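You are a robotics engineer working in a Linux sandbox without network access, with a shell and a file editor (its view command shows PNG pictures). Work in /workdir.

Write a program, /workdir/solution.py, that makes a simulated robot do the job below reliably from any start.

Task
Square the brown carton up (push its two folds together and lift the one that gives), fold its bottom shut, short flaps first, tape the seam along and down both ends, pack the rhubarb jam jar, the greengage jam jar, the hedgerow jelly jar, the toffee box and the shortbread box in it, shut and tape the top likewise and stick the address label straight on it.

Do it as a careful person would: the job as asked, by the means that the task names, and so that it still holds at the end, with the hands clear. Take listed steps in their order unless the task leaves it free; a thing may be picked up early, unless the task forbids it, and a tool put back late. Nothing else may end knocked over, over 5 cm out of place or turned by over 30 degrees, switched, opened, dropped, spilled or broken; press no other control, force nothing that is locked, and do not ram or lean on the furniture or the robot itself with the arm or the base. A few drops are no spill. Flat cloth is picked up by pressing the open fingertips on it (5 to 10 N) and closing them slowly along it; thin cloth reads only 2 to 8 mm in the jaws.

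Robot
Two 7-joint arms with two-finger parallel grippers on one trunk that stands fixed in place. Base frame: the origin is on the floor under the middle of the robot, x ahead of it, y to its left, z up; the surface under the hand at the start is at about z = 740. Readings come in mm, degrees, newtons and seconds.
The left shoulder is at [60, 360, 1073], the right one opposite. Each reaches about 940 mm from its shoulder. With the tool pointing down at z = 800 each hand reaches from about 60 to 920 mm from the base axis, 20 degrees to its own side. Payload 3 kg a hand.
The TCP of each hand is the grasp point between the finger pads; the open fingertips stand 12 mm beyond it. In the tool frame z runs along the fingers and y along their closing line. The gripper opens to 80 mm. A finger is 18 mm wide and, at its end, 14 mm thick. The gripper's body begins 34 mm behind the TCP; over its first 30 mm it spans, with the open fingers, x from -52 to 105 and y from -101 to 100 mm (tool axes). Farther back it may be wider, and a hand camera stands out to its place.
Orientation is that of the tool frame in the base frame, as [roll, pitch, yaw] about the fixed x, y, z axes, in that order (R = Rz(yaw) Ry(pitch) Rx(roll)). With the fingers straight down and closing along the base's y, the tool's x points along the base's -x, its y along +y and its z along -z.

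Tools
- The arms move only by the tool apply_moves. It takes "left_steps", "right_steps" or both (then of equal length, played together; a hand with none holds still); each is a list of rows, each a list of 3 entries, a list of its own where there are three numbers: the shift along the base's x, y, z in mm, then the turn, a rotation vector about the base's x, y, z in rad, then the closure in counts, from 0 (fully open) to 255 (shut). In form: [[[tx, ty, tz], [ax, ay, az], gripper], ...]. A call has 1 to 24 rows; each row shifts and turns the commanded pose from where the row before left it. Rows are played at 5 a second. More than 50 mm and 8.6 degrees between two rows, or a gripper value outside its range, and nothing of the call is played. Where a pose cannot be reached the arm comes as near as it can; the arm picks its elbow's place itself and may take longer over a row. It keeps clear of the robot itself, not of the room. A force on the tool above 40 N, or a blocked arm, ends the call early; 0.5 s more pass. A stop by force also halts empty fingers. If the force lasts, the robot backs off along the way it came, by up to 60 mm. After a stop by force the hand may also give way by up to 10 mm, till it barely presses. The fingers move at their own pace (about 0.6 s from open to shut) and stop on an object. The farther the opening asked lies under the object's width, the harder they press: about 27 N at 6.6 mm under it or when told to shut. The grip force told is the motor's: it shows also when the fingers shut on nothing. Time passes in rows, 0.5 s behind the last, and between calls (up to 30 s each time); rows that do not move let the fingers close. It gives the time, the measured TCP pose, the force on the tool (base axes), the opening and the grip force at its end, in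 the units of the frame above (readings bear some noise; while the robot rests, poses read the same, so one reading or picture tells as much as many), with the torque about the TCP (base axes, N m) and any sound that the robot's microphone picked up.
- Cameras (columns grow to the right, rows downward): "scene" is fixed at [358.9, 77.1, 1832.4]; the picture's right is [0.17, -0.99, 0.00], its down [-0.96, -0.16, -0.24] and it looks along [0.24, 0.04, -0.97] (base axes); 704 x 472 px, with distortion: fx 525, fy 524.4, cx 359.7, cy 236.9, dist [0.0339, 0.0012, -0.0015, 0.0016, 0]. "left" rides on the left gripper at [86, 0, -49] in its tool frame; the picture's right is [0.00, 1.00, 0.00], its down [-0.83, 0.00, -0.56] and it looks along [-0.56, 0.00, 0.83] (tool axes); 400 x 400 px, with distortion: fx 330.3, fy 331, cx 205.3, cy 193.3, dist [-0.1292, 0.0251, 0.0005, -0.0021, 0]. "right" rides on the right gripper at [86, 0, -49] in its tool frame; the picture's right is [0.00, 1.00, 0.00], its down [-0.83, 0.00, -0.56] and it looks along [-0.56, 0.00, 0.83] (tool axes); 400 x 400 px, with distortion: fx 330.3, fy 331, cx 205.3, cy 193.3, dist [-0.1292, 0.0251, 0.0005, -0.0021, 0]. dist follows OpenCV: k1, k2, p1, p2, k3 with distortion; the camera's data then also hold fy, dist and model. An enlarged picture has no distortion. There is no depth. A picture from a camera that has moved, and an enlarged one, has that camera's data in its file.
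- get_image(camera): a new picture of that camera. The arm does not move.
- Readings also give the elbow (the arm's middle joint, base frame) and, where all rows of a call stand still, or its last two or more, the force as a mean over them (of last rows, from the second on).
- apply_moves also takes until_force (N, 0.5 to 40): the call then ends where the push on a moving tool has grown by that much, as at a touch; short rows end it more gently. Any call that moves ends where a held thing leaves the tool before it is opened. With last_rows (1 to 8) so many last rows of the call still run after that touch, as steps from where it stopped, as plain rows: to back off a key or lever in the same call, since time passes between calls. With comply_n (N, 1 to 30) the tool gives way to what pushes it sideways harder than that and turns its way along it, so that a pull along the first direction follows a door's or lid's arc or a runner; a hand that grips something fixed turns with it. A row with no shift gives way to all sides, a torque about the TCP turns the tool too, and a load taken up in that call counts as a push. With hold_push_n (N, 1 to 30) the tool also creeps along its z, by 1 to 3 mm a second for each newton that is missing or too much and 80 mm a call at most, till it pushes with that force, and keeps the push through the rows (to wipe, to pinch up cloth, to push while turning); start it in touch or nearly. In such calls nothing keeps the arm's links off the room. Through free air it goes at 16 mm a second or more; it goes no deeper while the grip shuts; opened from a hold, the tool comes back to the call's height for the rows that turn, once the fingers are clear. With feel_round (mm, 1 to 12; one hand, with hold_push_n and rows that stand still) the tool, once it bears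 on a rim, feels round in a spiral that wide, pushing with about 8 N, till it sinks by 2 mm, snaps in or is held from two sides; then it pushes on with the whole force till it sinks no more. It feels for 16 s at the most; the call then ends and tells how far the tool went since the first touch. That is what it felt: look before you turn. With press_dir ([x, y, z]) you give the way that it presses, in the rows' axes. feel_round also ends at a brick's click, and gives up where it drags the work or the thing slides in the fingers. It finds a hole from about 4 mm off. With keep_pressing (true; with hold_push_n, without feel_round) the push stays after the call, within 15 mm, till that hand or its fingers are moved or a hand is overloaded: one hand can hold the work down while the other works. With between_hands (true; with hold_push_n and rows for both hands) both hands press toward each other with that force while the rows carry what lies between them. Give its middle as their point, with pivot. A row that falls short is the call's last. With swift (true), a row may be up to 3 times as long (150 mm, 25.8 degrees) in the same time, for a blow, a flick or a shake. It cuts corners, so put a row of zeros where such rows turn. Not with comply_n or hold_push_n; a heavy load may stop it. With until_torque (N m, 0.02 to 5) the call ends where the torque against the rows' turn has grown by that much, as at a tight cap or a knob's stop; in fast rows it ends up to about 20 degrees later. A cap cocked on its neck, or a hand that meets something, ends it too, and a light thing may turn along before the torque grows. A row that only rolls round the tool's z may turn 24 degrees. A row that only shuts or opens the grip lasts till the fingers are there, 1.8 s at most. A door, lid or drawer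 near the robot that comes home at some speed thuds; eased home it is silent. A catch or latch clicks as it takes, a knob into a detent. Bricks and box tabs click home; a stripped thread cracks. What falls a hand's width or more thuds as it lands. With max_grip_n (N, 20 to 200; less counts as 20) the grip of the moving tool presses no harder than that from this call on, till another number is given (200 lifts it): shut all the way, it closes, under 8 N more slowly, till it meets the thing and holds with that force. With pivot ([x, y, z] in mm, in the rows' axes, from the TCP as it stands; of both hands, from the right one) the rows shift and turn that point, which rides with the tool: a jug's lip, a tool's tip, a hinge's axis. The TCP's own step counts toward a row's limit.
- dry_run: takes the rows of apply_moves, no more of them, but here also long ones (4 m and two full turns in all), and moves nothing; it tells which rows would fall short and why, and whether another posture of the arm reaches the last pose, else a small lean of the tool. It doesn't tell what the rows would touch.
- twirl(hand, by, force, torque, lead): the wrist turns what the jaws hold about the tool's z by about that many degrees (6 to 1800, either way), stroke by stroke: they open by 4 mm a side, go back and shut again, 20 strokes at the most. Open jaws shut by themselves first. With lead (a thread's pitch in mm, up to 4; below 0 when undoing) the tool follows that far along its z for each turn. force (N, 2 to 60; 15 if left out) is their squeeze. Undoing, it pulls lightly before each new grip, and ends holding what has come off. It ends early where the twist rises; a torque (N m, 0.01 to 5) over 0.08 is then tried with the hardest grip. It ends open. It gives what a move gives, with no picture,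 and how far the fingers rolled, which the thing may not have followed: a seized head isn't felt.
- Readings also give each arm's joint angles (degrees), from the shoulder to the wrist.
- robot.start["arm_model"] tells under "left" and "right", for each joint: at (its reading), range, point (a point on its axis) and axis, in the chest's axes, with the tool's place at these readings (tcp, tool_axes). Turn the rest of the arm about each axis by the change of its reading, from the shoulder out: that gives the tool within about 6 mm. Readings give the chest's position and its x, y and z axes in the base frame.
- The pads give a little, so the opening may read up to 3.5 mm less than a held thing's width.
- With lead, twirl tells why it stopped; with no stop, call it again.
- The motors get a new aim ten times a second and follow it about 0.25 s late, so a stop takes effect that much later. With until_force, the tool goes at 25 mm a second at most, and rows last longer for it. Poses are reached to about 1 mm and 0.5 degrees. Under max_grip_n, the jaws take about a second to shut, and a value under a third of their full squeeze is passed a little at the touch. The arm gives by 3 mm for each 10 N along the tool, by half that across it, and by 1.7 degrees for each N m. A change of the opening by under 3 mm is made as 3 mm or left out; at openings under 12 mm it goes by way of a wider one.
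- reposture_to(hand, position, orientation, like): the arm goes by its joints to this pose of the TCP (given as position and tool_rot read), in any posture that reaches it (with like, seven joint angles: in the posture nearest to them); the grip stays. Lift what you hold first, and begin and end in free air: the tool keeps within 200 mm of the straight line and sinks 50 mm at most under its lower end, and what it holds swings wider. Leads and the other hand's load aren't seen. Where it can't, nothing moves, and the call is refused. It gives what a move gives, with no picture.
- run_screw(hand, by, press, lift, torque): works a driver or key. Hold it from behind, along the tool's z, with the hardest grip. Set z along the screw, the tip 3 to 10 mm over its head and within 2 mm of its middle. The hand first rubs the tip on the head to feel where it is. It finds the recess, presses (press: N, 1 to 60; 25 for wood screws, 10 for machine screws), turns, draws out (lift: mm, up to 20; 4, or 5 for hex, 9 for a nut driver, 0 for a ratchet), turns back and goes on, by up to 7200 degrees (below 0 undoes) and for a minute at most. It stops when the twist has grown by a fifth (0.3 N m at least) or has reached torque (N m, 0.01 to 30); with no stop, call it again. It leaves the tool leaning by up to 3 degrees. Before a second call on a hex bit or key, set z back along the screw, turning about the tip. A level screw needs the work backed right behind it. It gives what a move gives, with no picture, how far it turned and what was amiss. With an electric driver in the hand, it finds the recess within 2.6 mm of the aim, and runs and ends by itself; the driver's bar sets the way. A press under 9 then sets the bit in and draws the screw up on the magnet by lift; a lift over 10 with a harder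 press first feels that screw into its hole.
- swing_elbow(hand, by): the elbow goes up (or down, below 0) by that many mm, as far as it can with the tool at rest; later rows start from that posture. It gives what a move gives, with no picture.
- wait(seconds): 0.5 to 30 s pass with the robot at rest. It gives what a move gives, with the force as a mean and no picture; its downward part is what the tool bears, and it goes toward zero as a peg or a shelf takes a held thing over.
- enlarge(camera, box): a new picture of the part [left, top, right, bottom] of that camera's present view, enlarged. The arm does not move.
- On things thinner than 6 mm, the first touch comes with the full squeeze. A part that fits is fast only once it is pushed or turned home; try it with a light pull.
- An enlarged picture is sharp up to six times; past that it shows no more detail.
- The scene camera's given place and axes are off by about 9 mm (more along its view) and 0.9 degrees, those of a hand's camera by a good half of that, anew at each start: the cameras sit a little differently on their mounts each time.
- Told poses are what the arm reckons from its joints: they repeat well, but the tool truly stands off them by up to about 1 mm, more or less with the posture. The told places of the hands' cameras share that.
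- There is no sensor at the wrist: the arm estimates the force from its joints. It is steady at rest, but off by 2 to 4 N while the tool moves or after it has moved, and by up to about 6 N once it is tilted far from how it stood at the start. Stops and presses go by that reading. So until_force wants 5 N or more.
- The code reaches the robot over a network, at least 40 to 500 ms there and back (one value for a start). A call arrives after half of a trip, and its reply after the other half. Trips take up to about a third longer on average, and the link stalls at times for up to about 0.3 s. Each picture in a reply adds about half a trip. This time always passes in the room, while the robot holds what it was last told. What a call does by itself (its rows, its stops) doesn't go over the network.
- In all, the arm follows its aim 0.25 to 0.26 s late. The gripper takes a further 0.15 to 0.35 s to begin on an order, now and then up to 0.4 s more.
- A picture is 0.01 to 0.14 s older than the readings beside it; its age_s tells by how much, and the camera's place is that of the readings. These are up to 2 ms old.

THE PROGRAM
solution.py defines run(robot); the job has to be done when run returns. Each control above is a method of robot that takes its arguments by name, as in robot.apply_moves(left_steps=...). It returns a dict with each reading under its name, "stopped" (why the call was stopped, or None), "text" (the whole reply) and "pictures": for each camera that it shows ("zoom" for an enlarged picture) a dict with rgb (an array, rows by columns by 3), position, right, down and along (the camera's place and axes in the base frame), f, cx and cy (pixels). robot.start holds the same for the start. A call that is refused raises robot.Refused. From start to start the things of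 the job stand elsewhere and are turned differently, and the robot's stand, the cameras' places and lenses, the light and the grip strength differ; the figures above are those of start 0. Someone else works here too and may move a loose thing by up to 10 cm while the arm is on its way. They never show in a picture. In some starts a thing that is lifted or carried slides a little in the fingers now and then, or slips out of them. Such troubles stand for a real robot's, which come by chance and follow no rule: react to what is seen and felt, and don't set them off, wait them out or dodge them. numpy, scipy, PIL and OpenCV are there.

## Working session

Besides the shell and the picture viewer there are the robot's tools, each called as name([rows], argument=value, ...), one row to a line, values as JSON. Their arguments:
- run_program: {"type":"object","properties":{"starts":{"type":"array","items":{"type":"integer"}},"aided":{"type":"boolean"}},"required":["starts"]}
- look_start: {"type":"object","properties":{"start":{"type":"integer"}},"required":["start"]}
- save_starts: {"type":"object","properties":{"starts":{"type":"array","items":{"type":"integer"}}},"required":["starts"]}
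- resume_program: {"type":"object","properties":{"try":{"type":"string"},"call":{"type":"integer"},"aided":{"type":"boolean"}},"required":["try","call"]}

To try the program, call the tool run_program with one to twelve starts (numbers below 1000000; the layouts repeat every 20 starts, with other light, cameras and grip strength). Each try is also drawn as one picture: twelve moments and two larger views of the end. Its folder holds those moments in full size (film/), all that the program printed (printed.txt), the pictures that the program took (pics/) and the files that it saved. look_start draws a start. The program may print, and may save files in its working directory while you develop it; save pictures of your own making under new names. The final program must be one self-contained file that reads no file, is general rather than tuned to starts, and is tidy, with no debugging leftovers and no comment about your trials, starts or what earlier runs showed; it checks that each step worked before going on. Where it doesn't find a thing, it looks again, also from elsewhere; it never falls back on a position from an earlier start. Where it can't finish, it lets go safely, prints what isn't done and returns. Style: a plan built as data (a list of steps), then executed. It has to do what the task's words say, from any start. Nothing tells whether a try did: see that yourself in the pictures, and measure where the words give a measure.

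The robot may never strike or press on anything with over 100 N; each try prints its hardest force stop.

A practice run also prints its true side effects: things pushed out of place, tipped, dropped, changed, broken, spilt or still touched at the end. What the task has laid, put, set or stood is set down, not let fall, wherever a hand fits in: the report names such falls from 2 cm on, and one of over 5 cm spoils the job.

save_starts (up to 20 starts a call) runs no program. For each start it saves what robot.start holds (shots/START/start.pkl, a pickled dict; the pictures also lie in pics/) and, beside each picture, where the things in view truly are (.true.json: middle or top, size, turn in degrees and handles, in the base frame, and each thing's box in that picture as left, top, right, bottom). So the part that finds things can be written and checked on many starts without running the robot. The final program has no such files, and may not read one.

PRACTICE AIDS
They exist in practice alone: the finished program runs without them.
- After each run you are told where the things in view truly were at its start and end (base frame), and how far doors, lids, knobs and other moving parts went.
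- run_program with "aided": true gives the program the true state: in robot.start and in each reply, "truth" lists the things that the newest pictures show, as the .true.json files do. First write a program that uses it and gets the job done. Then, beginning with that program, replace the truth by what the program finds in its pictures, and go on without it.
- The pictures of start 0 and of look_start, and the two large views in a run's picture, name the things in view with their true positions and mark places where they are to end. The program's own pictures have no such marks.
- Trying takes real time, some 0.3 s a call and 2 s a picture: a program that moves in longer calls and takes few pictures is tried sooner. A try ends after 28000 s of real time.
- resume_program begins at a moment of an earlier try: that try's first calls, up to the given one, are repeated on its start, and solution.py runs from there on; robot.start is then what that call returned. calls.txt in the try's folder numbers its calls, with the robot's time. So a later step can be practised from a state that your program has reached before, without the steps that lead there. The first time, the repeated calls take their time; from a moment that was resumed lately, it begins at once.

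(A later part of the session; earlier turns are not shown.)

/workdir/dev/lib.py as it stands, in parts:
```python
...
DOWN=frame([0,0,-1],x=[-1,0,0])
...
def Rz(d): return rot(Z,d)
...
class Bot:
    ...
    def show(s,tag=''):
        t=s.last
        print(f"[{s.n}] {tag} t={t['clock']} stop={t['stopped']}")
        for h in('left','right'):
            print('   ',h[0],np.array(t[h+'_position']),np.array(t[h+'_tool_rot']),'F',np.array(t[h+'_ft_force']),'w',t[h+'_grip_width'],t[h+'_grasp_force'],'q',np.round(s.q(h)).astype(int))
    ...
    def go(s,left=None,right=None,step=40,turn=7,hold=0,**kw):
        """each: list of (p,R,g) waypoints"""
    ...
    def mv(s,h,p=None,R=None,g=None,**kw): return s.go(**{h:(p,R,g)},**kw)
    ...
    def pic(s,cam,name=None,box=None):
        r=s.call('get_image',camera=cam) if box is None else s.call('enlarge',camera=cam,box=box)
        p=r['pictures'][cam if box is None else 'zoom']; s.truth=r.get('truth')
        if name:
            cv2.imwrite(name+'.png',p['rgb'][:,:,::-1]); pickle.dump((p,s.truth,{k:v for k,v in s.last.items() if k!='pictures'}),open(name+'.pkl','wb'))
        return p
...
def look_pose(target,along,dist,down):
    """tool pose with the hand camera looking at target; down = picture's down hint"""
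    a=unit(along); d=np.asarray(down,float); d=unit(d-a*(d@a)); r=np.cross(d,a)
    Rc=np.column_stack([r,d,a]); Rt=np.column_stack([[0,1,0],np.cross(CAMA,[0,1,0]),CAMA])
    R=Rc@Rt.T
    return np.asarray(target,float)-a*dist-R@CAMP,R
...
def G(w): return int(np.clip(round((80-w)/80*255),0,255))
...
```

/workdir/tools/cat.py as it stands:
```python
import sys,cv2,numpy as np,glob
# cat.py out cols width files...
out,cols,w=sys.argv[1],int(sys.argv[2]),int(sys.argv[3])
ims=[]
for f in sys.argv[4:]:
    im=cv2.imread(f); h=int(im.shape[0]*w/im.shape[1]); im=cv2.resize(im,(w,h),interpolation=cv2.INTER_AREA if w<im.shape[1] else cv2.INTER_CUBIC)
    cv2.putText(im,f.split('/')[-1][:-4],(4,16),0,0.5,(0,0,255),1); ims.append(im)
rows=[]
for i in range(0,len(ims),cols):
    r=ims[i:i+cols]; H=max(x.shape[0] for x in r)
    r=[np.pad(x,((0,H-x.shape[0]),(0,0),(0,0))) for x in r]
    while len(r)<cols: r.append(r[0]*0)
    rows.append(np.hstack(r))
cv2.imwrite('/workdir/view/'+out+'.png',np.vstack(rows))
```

resume_program(try="031_start3", call=147, aided=true)

```text
start 3: the program ran to its end; ended at 606 s after 55 calls; force stops 15, the hardest at 46 N; side effects: gift greengage was dropped, not set down; greengage jam jar was let fall 8 cm into its place; picture: runs/032_start3/film.png
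truly, at the start (base frame, mm): brown carton middle [604.0, 57.0, 742.0], turned -76.0 degrees; rhubarb jam jar middle [482.0, 299.0, 771.0], turned -50.0 degrees; brown carton inside top [560.0, 46.0, 823.0], turned -76.0 degrees; greengage jam jar middle [597.0, 236.0, 771.0], turned 162.0 degrees; hedgerow jelly jar middle [454.0, 211.0, 771.0], turned 11.0 degrees; toffee box middle [644.0, 324.0, 770.0], turned 15.0 degrees; shortbread box middle [739.0, 379.0, 767.0], turned -131.0 degrees; address label middle [685.0, -470.0, 815.0], turned -90.0 degrees; brown carton back bottom flap middle [554.0, -120.0, 751.0], turned to 0.0 degrees (shut 90.0, open 0.0); brown carton back wall middle [642.0, -98.0, 751.0], turned to 178.0 degrees (shut 90.0, open 0.0); brown carton left top flap middle [680.0, 112.0, 748.0], turned to 0.0 degrees (shut 90.0, open 0.0); brown carton left wall middle [595.0, 91.0, 748.0], turned to 2.0 degrees (shut 90.0, open 0.0); red tape gun middle [615.0, -311.0, 769.0], turned -1.0 degrees; brown carton front bottom flap middle [515.0, 35.0, 742.0], turned to 0.0 degrees (shut 90.0, open 0.0); brown carton left bottom flap middle [510.0, 70.0, 748.0], turned to 0.0 degrees (shut 90.0, open 0.0); brown carton front top flap middle [692.0, 79.0, 742.0], turned to 0.0 degrees (shut 90.0, open 0.0)
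truly, at the end (base frame, mm): brown carton middle [519.0, 122.0, 792.0], turned -39.0 degrees; rhubarb jam jar middle [477.0, 87.0, 774.0], turned 108.0 degrees; greengage jam jar middle [529.0, 9.0, 778.0], turned 175.0 degrees; hedgerow jelly jar middle [527.0, 58.0, 778.0], turned -14.0 degrees; toffee box middle [471.0, 20.0, 766.0], turned -178.0 degrees; shortbread box middle [750.0, 308.0, 767.0], turned 179.0 degrees; address label middle [685.0, -470.0, 815.0], turned -90.0 degrees; brown carton front top flap middle [541.0, 149.0, 865.0], turned to -58.0 degrees (shut 90.0, open 0.0); brown carton right top flap middle [560.0, -15.0, 880.0], turned to -0.8 degrees (shut 90.0, open 0.0); brown carton left top flap middle [398.0, 115.0, 870.0], turned to 39.7 degrees (shut 90.0, open 0.0); brown carton right wall middle [559.0, -15.0, 792.0], turned to 89.4 degrees (shut 90.0, open 0.0); brown carton back top flap middle [396.0, -32.0, 865.0], turned to -56.8 degrees (shut 90.0, open 0.0); brown carton front bottom flap middle [494.0, 91.0, 742.0], turned to 90.0 degrees (shut 90.0, open 0.0); brown carton right bottom flap middle [528.0, 10.0, 745.0], turned to 89.7 degrees (shut 90.0, open 0.0); brown carton back wall middle [418.0, -6.0, 792.0], turned to 90.6 degrees (shut 90.0, open 0.0); brown carton left wall middle [377.0, 132.0, 792.0], turned to 89.4 degrees (shut 90.0, open 0.0)
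truly, parts that move: brown carton back bottom flap turns from 90 (shut) to 0 (open) degrees: 0 at the start, 0 to 90.3 on the way, 90 at the end; brown carton back wall turns from 90 (shut) to 0 (open) degrees: 178 at the start, 90.5 to 178 on the way, 90.6 at the end; brown carton left top flap turns from 90 (shut) to 0 (open) degrees: 0 at the start, 0 to 39.7 on the way, 39.7 at the end; brown carton left wall turns from 90 (shut) to 0 (open) degrees: 2 at the start, 2 to 89.5 on the way, 89.4 at the end; brown carton front bottom flap turns from 90 (shut) to 0 (open) degrees: 0 at the start, 0 to 90.3 on the way, 90 at the end; brown carton left bottom flap turns from 90 (shut) to 0 (open) degrees: 0 at the start, 0 to 0 on the way, 0 at the end; brown carton front top flap turns from 90 (shut) to 0 (open) degrees: 0 at the start, -98.5 to 0.4 on the way, -58 at the end; brown carton right bottom flap turns from 90 (shut) to 0 (open) degrees: 90 at the start, 89.7 to 90 on the way, 89.7 at the end
'centre': [547.0, 137.0, 778.0], 'size': [50.0, 50.0, 62.0], 'yaw': 13.0, 'tilt': 0, 'foot_top_z': [747.0, 809.0]}
STOP stopped in row 22 (left hand): the force on the tool passed its limit at 44
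STOP stopped in row 6 (left hand): the force on the tool passed its limit at 42 
greengage jam jar 49.1 49.1 822 [628.1 129.3 929.7] [0.8 1.8 5.5] [864.0, 933.0]
STOP stopped in row 6 (left hand): the force on the tool passed its limit at 44 
greengage jam jar 49.1 49.1 817 [632.  129.2 928.8] [2.3 1.4 5.4] [862.0, 934.0]
STOP stopped in row 7 (left hand): the force on the tool passed its limit at 44 
greengage jam jar 49.1 49.1 813 [634.2 129.3 927. ] [0.2 1.3 6.3] [859.0, 934.0]
[34]  (532,158,792 y-30 t90) Bb90 Bw91 Fb90 Ft-67 Lw89 Rb90 Rt-1 Rw89 | 2,-1,-0 | -0,-0,-0
{'name': 'greengage jam jar', 'centre': [635.0, 121.0, 895.0], 'size': [50.0, 50.0, 62.0], 'yaw': 163.0, 'tilt': 19, 'foot_top_z': [857.0, 934.0]}
STOP stopped in row 13 (left hand): the force on the tool passed its limit at 46
STOP stopped in row 5 (left hand): the force on the tool passed its limit at 46 
toffee box 39.5 39.8 822 [512.4  71.4 860.3] [ 0.7 -0.8  4.8] [802.0, 867.0]
STOP stopped in row 5 (left hand): the force on the tool passed its limit at 45 
toffee box 39.5 39.8 817 [514.1  70.  859.5] [ 0.8 -2.2  6. ] [801.0, 867.0]
STOP stopped in row 5 (left hand): the force on the tool passed its limit at 44 
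toffee box 39.5 40.0 813 [515.4  70.1 859.1] [ 0.4 -2.1  8. ] [801.0, 867.0]
[43]  (532,158,792 y-30 t90) Bb90 Bw91 Fb90 Ft-67 Lw89 Rb90 Rt-2 Rw89 | -0,-1,-0 | -1,-0,1
{'name': 'toffee box', 'centre': [506.0, 48.0, 767.0], 'size': [60.0, 40.0, 60.0], 'yaw': -171.0, 'tilt': 87, 'foot_top_z': [744.0, 790.0]}
STOP stopped in row 13 (left hand): the held thing left the tool; the commanded 
STOP stopped in row 22 (left hand): the force on the tool passed its limit at 42
shortbread box 38.2 0.0 822 [623.4 125.2 879.9] [ 1.8 -0.7  2.9] [740.0, 795.0]
STOP stopped in row 9 (left hand): the force on the tool passed its limit at 43 
shortbread box 38.2 0.0 817 [617.6 111.3 876.2] [ 1.2 -1.2  1.3] [740.0, 795.0]
STOP stopped in row 9 (left hand): the force on the tool passed its limit at 46 
shortbread box 38.2 0.0 813 [613.3 100.8 872.2] [1.8 0.6 3.4] [740.0, 795.0]
[53]  (519,122,792 y-39 t90) Bb90 Bw91 Fb90 Ft-58 Lw89 Rb90 Rt-1 Rw89 | 1,-1,-0 | -1,-0,2
{'name': 'shortbread box', 'centre': [750.0, 308.0, 767.0], 'size': [80.0, 40.0, 55.0], 'yaw': 179.0, 'tilt': 0, 'foot_top_z': [740.0, 795.0]}
```

```bash
cd /workdir && python3 tools/cat.py a 3 600 runs/032_start3/l?.png runs/032_start3/film/{08,11}*.png; tail -1 runs/032_start3/calls.txt; head -8 runs/032_start3/printed.txt
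```

```text
202 605.9 s get_image
[2]  (543,190,792 y0 t90) Bb90 Bw91 Fb90 Ft0 Lw89 Rb90 Rt0 Rw89 | 0,-1,1 | -2,-1,1
[3] 45 (543,189,792 y0 t90) Bb90 Bw91 Fb90 Ft-43 Lw89 Rb90 Rt0 Rw89 | 1,-7,5 | -2,5,5
[4] 90 (543,189,792 y0 t90) Bb90 Bw91 Fb90 Ft-89 Lw89 Rb90 Rt0 Rw89 | 1,-3,6 | -2,1,5
[5] 100 (543,189,792 y0 t90) Bb90 Bw91 Fb90 Ft-98 Lw89 Rb90 Rt0 Rw89 | 0,-2,7 | -0,1,6
[7] back (543,189,792 y0 t90) Bb90 Bw91 Fb90 Ft-58 Lw89 Rb90 Rt0 Rw89 | 1,-2,-0 | -1,-1,2
STOP stopped in row 13 (left hand): the force on the tool passed its limit at 40
STOP stopped in row 12 (left hand): the force on the tool passed its limit at 42
rhubarb jam jar 49.1 49.1 822 [480.2 130.4 844.3] [ 1.6 -0.2  0.8] [782.0, 845.0]
```

View /workdir/view/a.png

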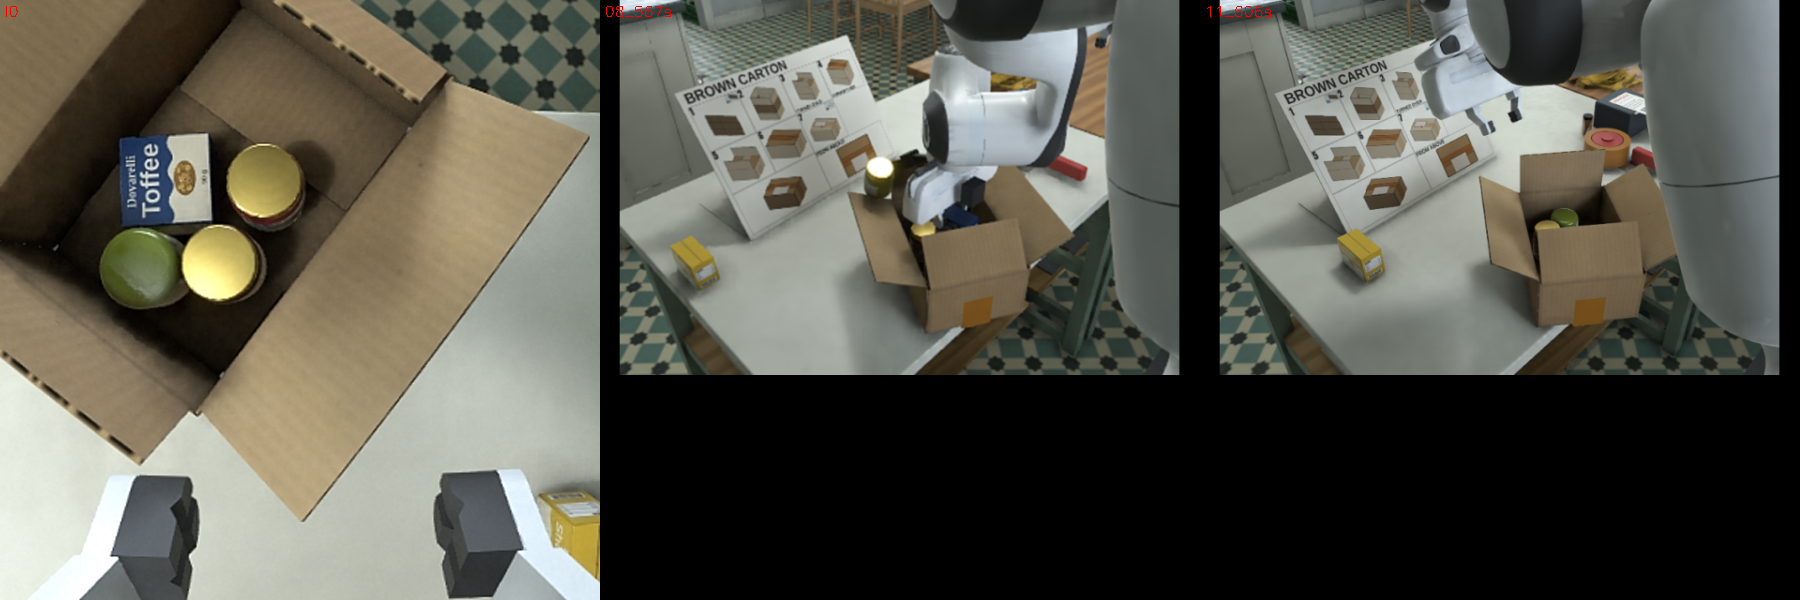

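```bash
cd /workdir; ls; cat dev/lib.py
```

```text
dev
pics
runs
shots
solution.py
start0
tools
view
import numpy as np, json, cv2, pickle
from scipy.spatial.transform import Rotation as Rot, Slerp
np.set_printoptions(precision=1,suppress=True,linewidth=160)
def unit(v):
    v=np.asarray(v,float); return v/np.linalg.norm(v)
def frame(z,x=None,y=None):
    z=unit(z)
    if y is None:
        x=np.asarray(x,float); x=unit(x-z*(x@z)); y=np.cross(z,x)
    else:
        y=np.asarray(y,float); y=unit(y-z*(y@z)); x=np.cross(y,z)
    return np.column_stack([x,y,z])
def rot(axis,deg): return Rot.from_rotvec(unit(axis)*np.radians(deg)).as_matrix()
DOWN=frame([0,0,-1],x=[-1,0,0])
X,Y,Z=np.eye(3)
def Rz(d): return rot(Z,d)
CAMP=np.array([86,0,-49.]); CAMA=unit([-0.561,0,0.828])
class Bot:
    def __init__(s,robot):
        s.r=robot; s.last=robot.start; s.p={}; s.R={}; s.g={}; s.n=0
        for h in('left','right'):
            s.sync(h); w=s.last[h+'_grip_width']
            s.g[h]=255 if s.last[h+'_grasp_force']>8 else int(np.clip(round((80-w)/80*255),0,255))
    def sync(s,h):
        s.p[h],s.R[h]=s.pose(h)
    def pose(s,h):
        return np.array(s.last[h+'_position'],float),Rot.from_euler('xyz',s.last[h+'_tool_rot'],degrees=True).as_matrix()
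    def F(s,h): return np.array(s.last[h+'_ft_force'])
    def q(s,h): return np.array(s.last[h+'_joint angles'])
    def w(s,h): return s.last[h+'_grip_width']
    def show(s,tag=''):
        t=s.last
        print(f"[{s.n}] {tag} t={t['clock']} stop={t['stopped']}")
        for h in('left','right'):
            print('   ',h[0],np.array(t[h+'_position']),np.array(t[h+'_tool_rot']),'F',np.array(t[h+'_ft_force']),'w',t[h+'_grip_width'],t[h+'_grasp_force'],'q',np.round(s.q(h)).astype(int))
    def call(s,name,**kw):
        r=getattr(s.r,name)(**kw); s.n+=1
        if 'left_position' in r: s.last=r
        return r
    def go(s,left=None,right=None,step=40,turn=7,hold=0,**kw):
        """each: list of (p,R,g) waypoints"""
        way={h:w for h,w in(('left',left),('right',right)) if w is not None}
        for h in way:
            if isinstance(way[h],tuple): way[h]=[way[h]]
        n=max(len(w) for w in way.values())
        rows={h:[] for h in way}; cur={h:(s.p[h],s.R[h],s.g[h]) for h in way}; track={h:[] for h in way}
        for i in range(n):
            tg={};k=1
            for h,w in way.items():
                e=w[min(i,len(w)-1)]; e=tuple(e)+(None,)*(3-len(e))
                e=tuple(c if a is None else a for a,c in zip(e,cur[h]))
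                d=np.asarray(e[0],float)-cur[h][0]; a=Rot.from_matrix(e[1]@cur[h][1].T).as_rotvec()
                tg[h]=(e,d,a); k=max(k,int(np.ceil(np.linalg.norm(d)/step-1e-6)),int(np.ceil(np.degrees(np.linalg.norm(a))/turn-1e-6)))
            for h,(e,d,a) in tg.items():
                for j in range(k):
                    rows[h].append([(d/k).tolist(),(a/k).tolist(),int(e[2])])
                    track[h].append((cur[h][0]+d*(j+1)/k,Rot.from_rotvec(a*(j+1)/k).as_matrix()@cur[h][1],int(e[2])))
                cur[h]=(np.asarray(e[0],float),e[1],int(e[2]))
        for h in way:
            rows[h]+=[[[0,0,0],[0,0,0],cur[h][2]]]*hold; track[h]+=[cur[h]]*hold
        N=len(next(iter(rows.values())))
        for i in range(0,N,24):
            r=s.call('apply_moves',**{h+'_steps':rows[h][i:i+24] for h in way},**kw)
            for h in way: s.p[h],s.R[h],s.g[h]=track[h][min(i+24,N)-1]
            if r['stopped']:
                print('STOP',r['stopped'][:75]) if 'as much as was asked' not in r['stopped'] else 0
                for h in way: s.sync(h)
                return r
            for h in way:
                e=np.linalg.norm(s.pose(h)[0]-s.p[h])
                if e>22: print('SHORT',s.n,h,round(e),s.q(h).round()); s.sync(h)
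        return r
    def mv(s,h,p=None,R=None,g=None,**kw): return s.go(**{h:(p,R,g)},**kw)
    def by(s,h,d,**kw): return s.mv(h,s.p[h]+np.array(d,float),**kw)
    def grip(s,h,g,**kw): return s.mv(h,g=g,**kw)
    def pic(s,cam,name=None,box=None):
        r=s.call('get_image',camera=cam) if box is None else s.call('enlarge',camera=cam,box=box)
        p=r['pictures'][cam if box is None else 'zoom']; s.truth=r.get('truth')
        if name:
            cv2.imwrite(name+'.png',p['rgb'][:,:,::-1]); pickle.dump((p,s.truth,{k:v for k,v in s.last.items() if k!='pictures'}),open(name+'.pkl','wb'))
        return p
    def rep(s,h,p,R,like=None):
        kw={} if like is None else {'like':list(map(float,like))}
        r=s.call('reposture_to',hand=h,position=list(map(float,p)),orientation=Rot.from_matrix(R).as_euler('xyz',degrees=True).tolist(),**kw); s.sync(h); return r
def look_pose(target,along,dist,down):
    """tool pose with the hand camera looking at target; down = picture's down hint"""
    a=unit(along); d=np.asarray(down,float); d=unit(d-a*(d@a)); r=np.cross(d,a)
    Rc=np.column_stack([r,d,a]); Rt=np.column_stack([[0,1,0],np.cross(CAMA,[0,1,0]),CAMA])
    R=Rc@Rt.T
    return np.asarray(target,float)-a*dist-R@CAMP,R
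def tdict(tr): return {t['name'].replace('brown carton ','') :t for t in tr}
def camK(p):
    return np.array([[p['f'],0,p['cx']],[0,p.get('fy',p['f']),p['cy']],[0,0,1.]]),np.array(p.get('dist',np.zeros(5)),float),np.column_stack([p['right'],p['down'],p['along']]),np.array(p['position'],float)
def proj(p,P):
    K,D,R,c=camK(p); Q=(np.asarray(P,float).reshape(-1,3)-c)@R
    return cv2.projectPoints(Q,np.zeros(3),np.zeros(3),K,D)[0].reshape(-1,2)
def rays(p,uv):
    K,D,R,c=camK(p); n=cv2.undistortPoints(np.asarray(uv,float).reshape(-1,1,2),K,D).reshape(-1,2)
    return c,np.c_[n,np.ones(len(n))]@R.T
def back(p,uv,z):
    c,d=rays(p,uv); return c+d*((z-c[2])/d[:,2])[:,None]
def ortho(p,z,x0,x1,y0,y1,res):
    xs=np.arange(x1,x0,-res); ys=np.arange(y1,y0,-res); Yy,Xx=np.meshgrid(ys,xs)
    uv=proj(p,np.c_[Xx.ravel(),Yy.ravel(),np.full(Xx.size,z)]).astype(np.float32).reshape(Xx.shape+(2,))
    return cv2.remap(p['rgb'],uv[...,0],uv[...,1],cv2.INTER_LINEAR)
def tr(b,tag=''):
    t=b.last.get('truth') or []
    T=tdict(t); c=T.get('brown carton')
    s=' '.join(f"{''.join(w[0] if w not in('back','bottom') else w[:2] for w in n.split())}={v['now']:.0f}" for n,v in sorted(T.items()) if 'now' in v)
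    print(f'[{b.n}]',tag,c and (c['centre'],c['yaw'],c['tilt']),s,'FL',b.F('left'),'FR',b.F('right'))
    return T
def G(w): return int(np.clip(round((80-w)/80*255),0,255))
GOODS=['rhubarb jam jar','greengage jam jar','hedgerow jelly jar','toffee box','shortbread box']
def wrap(a,m=180): return (a+m/2)%m-m/2
def move_good(b,t,xy,yaw_to=0):
    c=np.array(t['centre']); z=t['foot_top_z'][1]-17
    y0=0 if 'jar' in t['name'] else wrap(t['yaw'])
    R=Rz(y0)@DOWN
    b.go(left=[(np.r_[b.p['left'][:2],max(b.p['left'][2],860)],None,0),(np.r_[c[:2],860],R,0),(np.r_[c[:2],z],R,0)])
    b.grip('left',255)
    R=Rz(yaw_to)@DOWN
    b.go(left=[(np.r_[c[:2],z+75],),(np.r_[xy,z+75],R),(np.r_[xy,z+12],R),(np.r_[xy,z+.5],R)])
    b.grip('left',0); b.mv('left',np.r_[xy,860])
def truth(b):
    b.pic('scene'); return tdict(b.truth)

def tr(b,tag=''):
    t=b.last.get('truth') or []
    T=tdict(t); c=T.get('brown carton')
    ab={'back':'B','front':'F','left':'L','right':'R','bottom':'b','top':'t','flap':'','wall':'w'}
    s=' '.join(f"{''.join(ab.get(w,w) for w in n.split())}{v['now']:.0f}" for n,v in sorted(T.items()) if 'now' in v)
    f=lambda v:','.join(f'{x:.0f}' for x in v)
    print(f'[{b.n}]',tag,c and f"({f(c['centre'])} y{c['yaw']:.0f} t{c['tilt']})",s,'|',f(b.F('left')),'|',f(b.F('right')))
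    return T
GRASP=np.array([-37,-16,0.]); ROLLER=np.array([139.5,-50,0.]); BLADE=np.array([128.5,-24,0.])
RG=DOWN.copy()   # tool axes in gun frame
def gun_pose(roller,Rg): return np.asarray(roller,float)+Rg@(GRASP-ROLLER),Rg@RG
def gtr(b,tag=''):
    T=tdict(b.last.get('truth') or []); g=T.get('red tape gun'); f=lambda v:','.join(f'{x:.0f}' for x in v)
    p,R=b.pose('right'); s=''
    if g: s=f"gun in tool {f((np.array(g['centre'])-p)@R@RG.T)} yaw{g['yaw']:.0f} t{g['tilt']}"
    c=T.get('brown carton')
    print(f'[{b.n}]',tag,s,c and f(c['centre']),'| L',f(b.F('left')),'| R',f(b.F('right')),'M',np.round(b.last['right_moment'],2).tolist(),'w',b.w('right'),[n for n in T if 'tape' in n and 'gun' not in n],b.last.get('sound') or '')
from kin import K
def follow(h,q,poses,null=0.02,verbose=True):
    """differential IK along poses; returns joint list"""
    out=[]; p0,R0,_,_=K[h].fk(q)
    for e in poses:
        p,R=e[0],e[1]; a=Rot.from_matrix(R@R0.T).as_rotvec(); n=max(1,int(np.linalg.norm(p-p0)/30),int(np.linalg.norm(a)/.12))
        for k in range(1,n+1):
            q,err=K[h].ik(p0+(p-p0)*k/n,Rot.from_rotvec(a*k/n).as_matrix()@R0,q,it=6,null=null)
        q,err=K[h].ik(p,R,q); p0,R0=p,R; out.append(q)
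        P=K[h].fk(q)[2]
        if verbose: print(h[0],p.round(),'q',q.round().astype(int),'err %.1f m %.0f'%(err,K[h].margin(q)),'elb',P[3].round(),'wr',P[5].round())
    return out
def press_pose(pt,n,c,tau):
    """open fingertips on a face at pt; n inward normal, c closing line, tau>0 leans the hand to the camera's side"""
    R=frame(n,y=c); R=rot(c,-tau)@R; t=np.radians(tau)
    return np.asarray(pt,float)-R@[0,0,12]-unit(n)*9*abs(np.sin(t)),R
def gunR(phi,yaw=0):
    f=np.radians(phi); return Rz(yaw)@np.column_stack([[np.sin(f),0,-np.cos(f)],[np.cos(f),0,np.sin(f)],[0,-1,0]])
def roll_pose(c,x,z,ang,phi,F,yaw=0,gap=0):
    """roller on the surface point (x,z) rel. top centre c; ang: normal's angle from +x towards +z"""
    n=np.array([np.cos(np.radians(ang)),0,np.sin(np.radians(ang))]); Rg=gunR(phi)
    t=np.cross(Rg[:,2],unit(Rg@(ROLLER-GRASP)))
    p=np.array([x,0,z])+n*(12.5+gap)-F*(0.45*n+1.05*t*(t@n))
    return gun_pose(c+Rz(yaw)@p,Rz(yaw)@Rg)
```

```bash
cd /workdir; cat runs/032_start3/solution.py; cat runs/032_start3/printed.txt | cut -c1-260
```

```text
import sys; sys.path.insert(0,'/workdir/dev')
from lib import *
def run(robot):
    b=Bot(robot); b.g['left']=b.g['right']=0; b.R['left']=b.pose('left')[1]
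    b.rep('right',[544,-150,1060],DOWN,[15,5,10,120,0,55,25])
    c=np.array([544,107.7,843.]); Q=Rz(.4)
    def hands(th,r=60,lean=8,dz=0):
        t=np.radians(th); out={}
        for h,s in(('left',1),('right',-1)):
            pt=np.array([0,s*(81.7+r*np.sin(t)-1.75*np.cos(t)),r*np.cos(t)+1.75*np.sin(t)+dz])
            R=rot(X,-s*lean)@Rz(-90*s)@DOWN; out[h]=(c+Q@(pt-R@[9,0,12]),Q@R,0)
        return out
    def play(L,**kw): return b.go(left=[e['left'] for e in L],right=[e['right'] for e in L],**kw)
    play([hands(-10,dz=60),hands(-10)]); tr(b)
    for ths in ((0,15,30,45),(60,75,90),(100,)):
        play([hands(t) for t in ths],step=12,hold=2); tr(b,ths[-1])
    b.call('wait',seconds=10)
    play([hands(t) for t in (80,60,40)]+[hands(40,dz=100)],step=12); T=tr(b,'back')
    b.mv('right',[500,-300,1050],DOWN)
    todo=[('rhubarb jam jar',(440,419),62,-70,24,0,50),('hedgerow jelly jar',(509,436),62,0,24,0,50),('greengage jam jar',(651,433),62,70,24,0,50),('toffee box',(725,410),60,-50,-30,13,40),('shortbread box',(816,400),55,52,-30,-15,40)]
    for n,xy,hh,L,W,off,wd in todo:
        p=np.array([xy[0]+off*(1 if L>=0 else -1),xy[1],740+hh+1.]); 
        b.go(left=[(np.r_[b.p['left'][:2],1000],),(np.r_[p[:2],900],DOWN,0),(p,)]); b.grip('left',255); w=b.w('left')
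        R=Q@(DOWN if L>=0 else Rz(-179.9)@DOWN); e=c+Q@[L+off,W,0]
        b.go(left=[(np.r_[p[:2],980],),(np.r_[(p[:2]+e[:2])/2,980],Rz(-90 if L<0 else 0)@DOWN),(np.r_[e[:2],980],R),(np.r_[e[:2],835],)],step=30); F0=b.F('left')
        for z in (822,817,813):
            b.mv('left',np.r_[e[:2],z],step=5,hold=2); t=tdict(b.last['truth']).get(n); print(n,w,b.w('left'),z,b.pose('left')[0],b.F('left'),t and t['foot_top_z'])
        b.grip('left',G(wd+8)); b.mv('left',np.r_[e[:2],980],step=20); T=tr(b); print(T.get(n))
        if L<0: b.mv('left',[600,300,1000],Rz(-90)@DOWN)
    b.go(left=look_pose([544,108,780],[0,0,-1],330,[1,0,0])); b.pic('left','l0')
[2]  (543,190,792 y0 t90) Bb90 Bw91 Fb90 Ft0 Lw89 Rb90 Rt0 Rw89 | 0,-1,1 | -2,-1,1
[3] 45 (543,189,792 y0 t90) Bb90 Bw91 Fb90 Ft-43 Lw89 Rb90 Rt0 Rw89 | 1,-7,5 | -2,5,5
[4] 90 (543,189,792 y0 t90) Bb90 Bw91 Fb90 Ft-89 Lw89 Rb90 Rt0 Rw89 | 1,-3,6 | -2,1,5
[5] 100 (543,189,792 y0 t90) Bb90 Bw91 Fb90 Ft-98 Lw89 Rb90 Rt0 Rw89 | 0,-2,7 | -0,1,6
[7] back (543,189,792 y0 t90) Bb90 Bw91 Fb90 Ft-58 Lw89 Rb90 Rt0 Rw89 | 1,-2,-0 | -1,-1,2
STOP stopped in row 13 (left hand): the force on the tool passed its limit at 40
STOP stopped in row 12 (left hand): the force on the tool passed its limit at 42
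rhubarb jam jar 49.1 49.1 822 [480.2 130.4 844.3] [ 1.6 -0.2  0.8] [782.0, 845.0]
rhubarb jam jar 49.1 49.1 817 [475.5 130.6 821.3] [ 1.8 -3.  11. ] [759.0, 822.0]
rhubarb jam jar 49.1 49.1 813 [475.1 131.  816.3] [ 3.3 -3.5  8.2] [754.0, 817.0]
[17]  (494,184,792 y-15 t90) Bb90 Bw90 Fb90 Ft-58 Lw90 Rb90 Rt-0 Rw90 | 0,-0,-0 | -0,1,1
{'name': 'rhubarb jam jar', 'centre': [473.0, 133.0, 775.0], 'size': [50.0, 50.0, 62.0], 'yaw': 132.0, 'tilt': 0, 'foot_top_z': [744.0, 806.0]}
STOP stopped in row 23 (left hand): the force on the tool passed its limit at 42
STOP stopped in row 6 (left hand): the force on the tool passed its limit at 44 
hedgerow jelly jar 48.9 48.9 822 [546.9 129.9 849.3] [ 0.3 -1.1  5.7] [784.0, 852.0]
hedgerow jelly jar 48.9 48.9 817 [544.1 133.3 816.1] [1.4 0.3 2.2] [751.0, 819.0]
hedgerow jelly jar 48.9 48.9 813 [544.4 133.  814.1] [ 0.2 -0.9  5.7] [749.0, 817.0]
[26]  (498,195,792 y-9 t90) Bb90 Bw90 Fb90 Ft-58 Lw90 Rb90 Rt-1 Rw90 | 1,0,-0 | -1,-1,0
{'name': 'hedgerow jelly jar', 'centre': [547.0, 137.0, 778.0], 'size': [50.0, 50.0, 62.0], 'yaw': 13.0, 'tilt': 0, 'foot_top_z': [747.0, 809.0]}
STOP stopped in row 22 (left hand): the force on the tool passed its limit at 44
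STOP stopped in row 6 (left hand): the force on the tool passed its limit at 42 
greengage jam jar 49.1 49.1 822 [628.1 129.3 929.7] [0.8 1.8 5.5] [864.0, 933.0]
STOP stopped in row 6 (left hand): the force on the tool passed its limit at 44 
greengage jam jar 49.1 49.1 817 [632.  129.2 928.8] [2.3 1.4 5.4] [862.0, 934.0]
STOP stopped in row 7 (left hand): the force on the tool passed its limit at 44 
greengage jam jar 49.1 49.1 813 [634.2 129.3 927. ] [0.2 1.3 6.3] [859.0, 934.0]
[34]  (532,158,792 y-30 t90) Bb90 Bw91 Fb90 Ft-67 Lw89 Rb90 Rt-1 Rw89 | 2,-1,-0 | -0,-0,-0
{'name': 'greengage jam jar', 'centre': [635.0, 121.0, 895.0], 'size': [50.0, 50.0, 62.0], 'yaw': 163.0, 'tilt': 19, 'foot_top_z': [857.0, 934.0]}
STOP stopped in row 13 (left hand): the force on the tool passed its limit at 46
STOP stopped in row 5 (left hand): the force on the tool passed its limit at 46 
toffee box 39.5 39.8 822 [512.4  71.4 860.3] [ 0.7 -0.8  4.8] [802.0, 867.0]
STOP stopped in row 5 (left hand): the force on the tool passed its limit at 45 
toffee box 39.5 39.8 817 [514.1  70.  859.5] [ 0.8 -2.2  6. ] [801.0, 867.0]
STOP stopped in row 5 (left hand): the force on the tool passed its limit at 44 
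toffee box 39.5 40.0 813 [515.4  70.1 859.1] [ 0.4 -2.1  8. ] [801.0, 867.0]
[43]  (532,158,792 y-30 t90) Bb90 Bw91 Fb90 Ft-67 Lw89 Rb90 Rt-2 Rw89 | -0,-1,-0 | -1,-0,1
{'name': 'toffee box', 'centre': [506.0, 48.0, 767.0], 'size': [60.0, 40.0, 60.0], 'yaw': -171.0, 'tilt': 87, 'foot_top_z': [744.0, 790.0]}
STOP stopped in row 13 (left hand): the held thing left the tool; the commanded 
STOP stopped in row 22 (left hand): the force on the tool passed its limit at 42
shortbread box 38.2 0.0 822 [623.4 125.2 879.9] [ 1.8 -0.7  2.9] [740.0, 795.0]
STOP stopped in row 9 (left hand): the force on the tool passed its limit at 43 
shortbread box 38.2 0.0 817 [617.6 111.3 876.2] [ 1.2 -1.2  1.3] [740.0, 795.0]
STOP stopped in row 9 (left hand): the force on the tool passed its limit at 46 
shortbread box 38.2 0.0 813 [613.3 100.8 872.2] [1.8 0.6 3.4] [740.0, 795.0]
[53]  (519,122,792 y-39 t90) Bb90 Bw91 Fb90 Ft-58 Lw89 Rb90 Rt-1 Rw89 | 1,-1,-0 | -1,-0,2
{'name': 'shortbread box', 'centre': [750.0, 308.0, 767.0], 'size': [80.0, 40.0, 55.0], 'yaw': 179.0, 'tilt': 0, 'foot_top_z': [740.0, 795.0]}
```

```bash
cd /workdir
cat > solution.py <<'E'
import sys; sys.path.insert(0,'/workdir/dev')
from lib import *
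def run(robot):
    b=Bot(robot); b.g['left']=b.g['right']=0
    b.go(left=(np.array([520,330,1080.]),),right=(np.array([544,-100,1080.]),Rz(0)@DOWN,G(50)))
    p,R=look_pose([544,-100,1110],[0,-1,0],330,[0,0,-1])
    print(p,R)
    b.go(left=(p,R)); b.show()
    b.pic('left','a'); 
    b.mv('right',R=Rz(-90)@DOWN); b.pic('left','b'); b.show()
E
```

```text
(no output)
```

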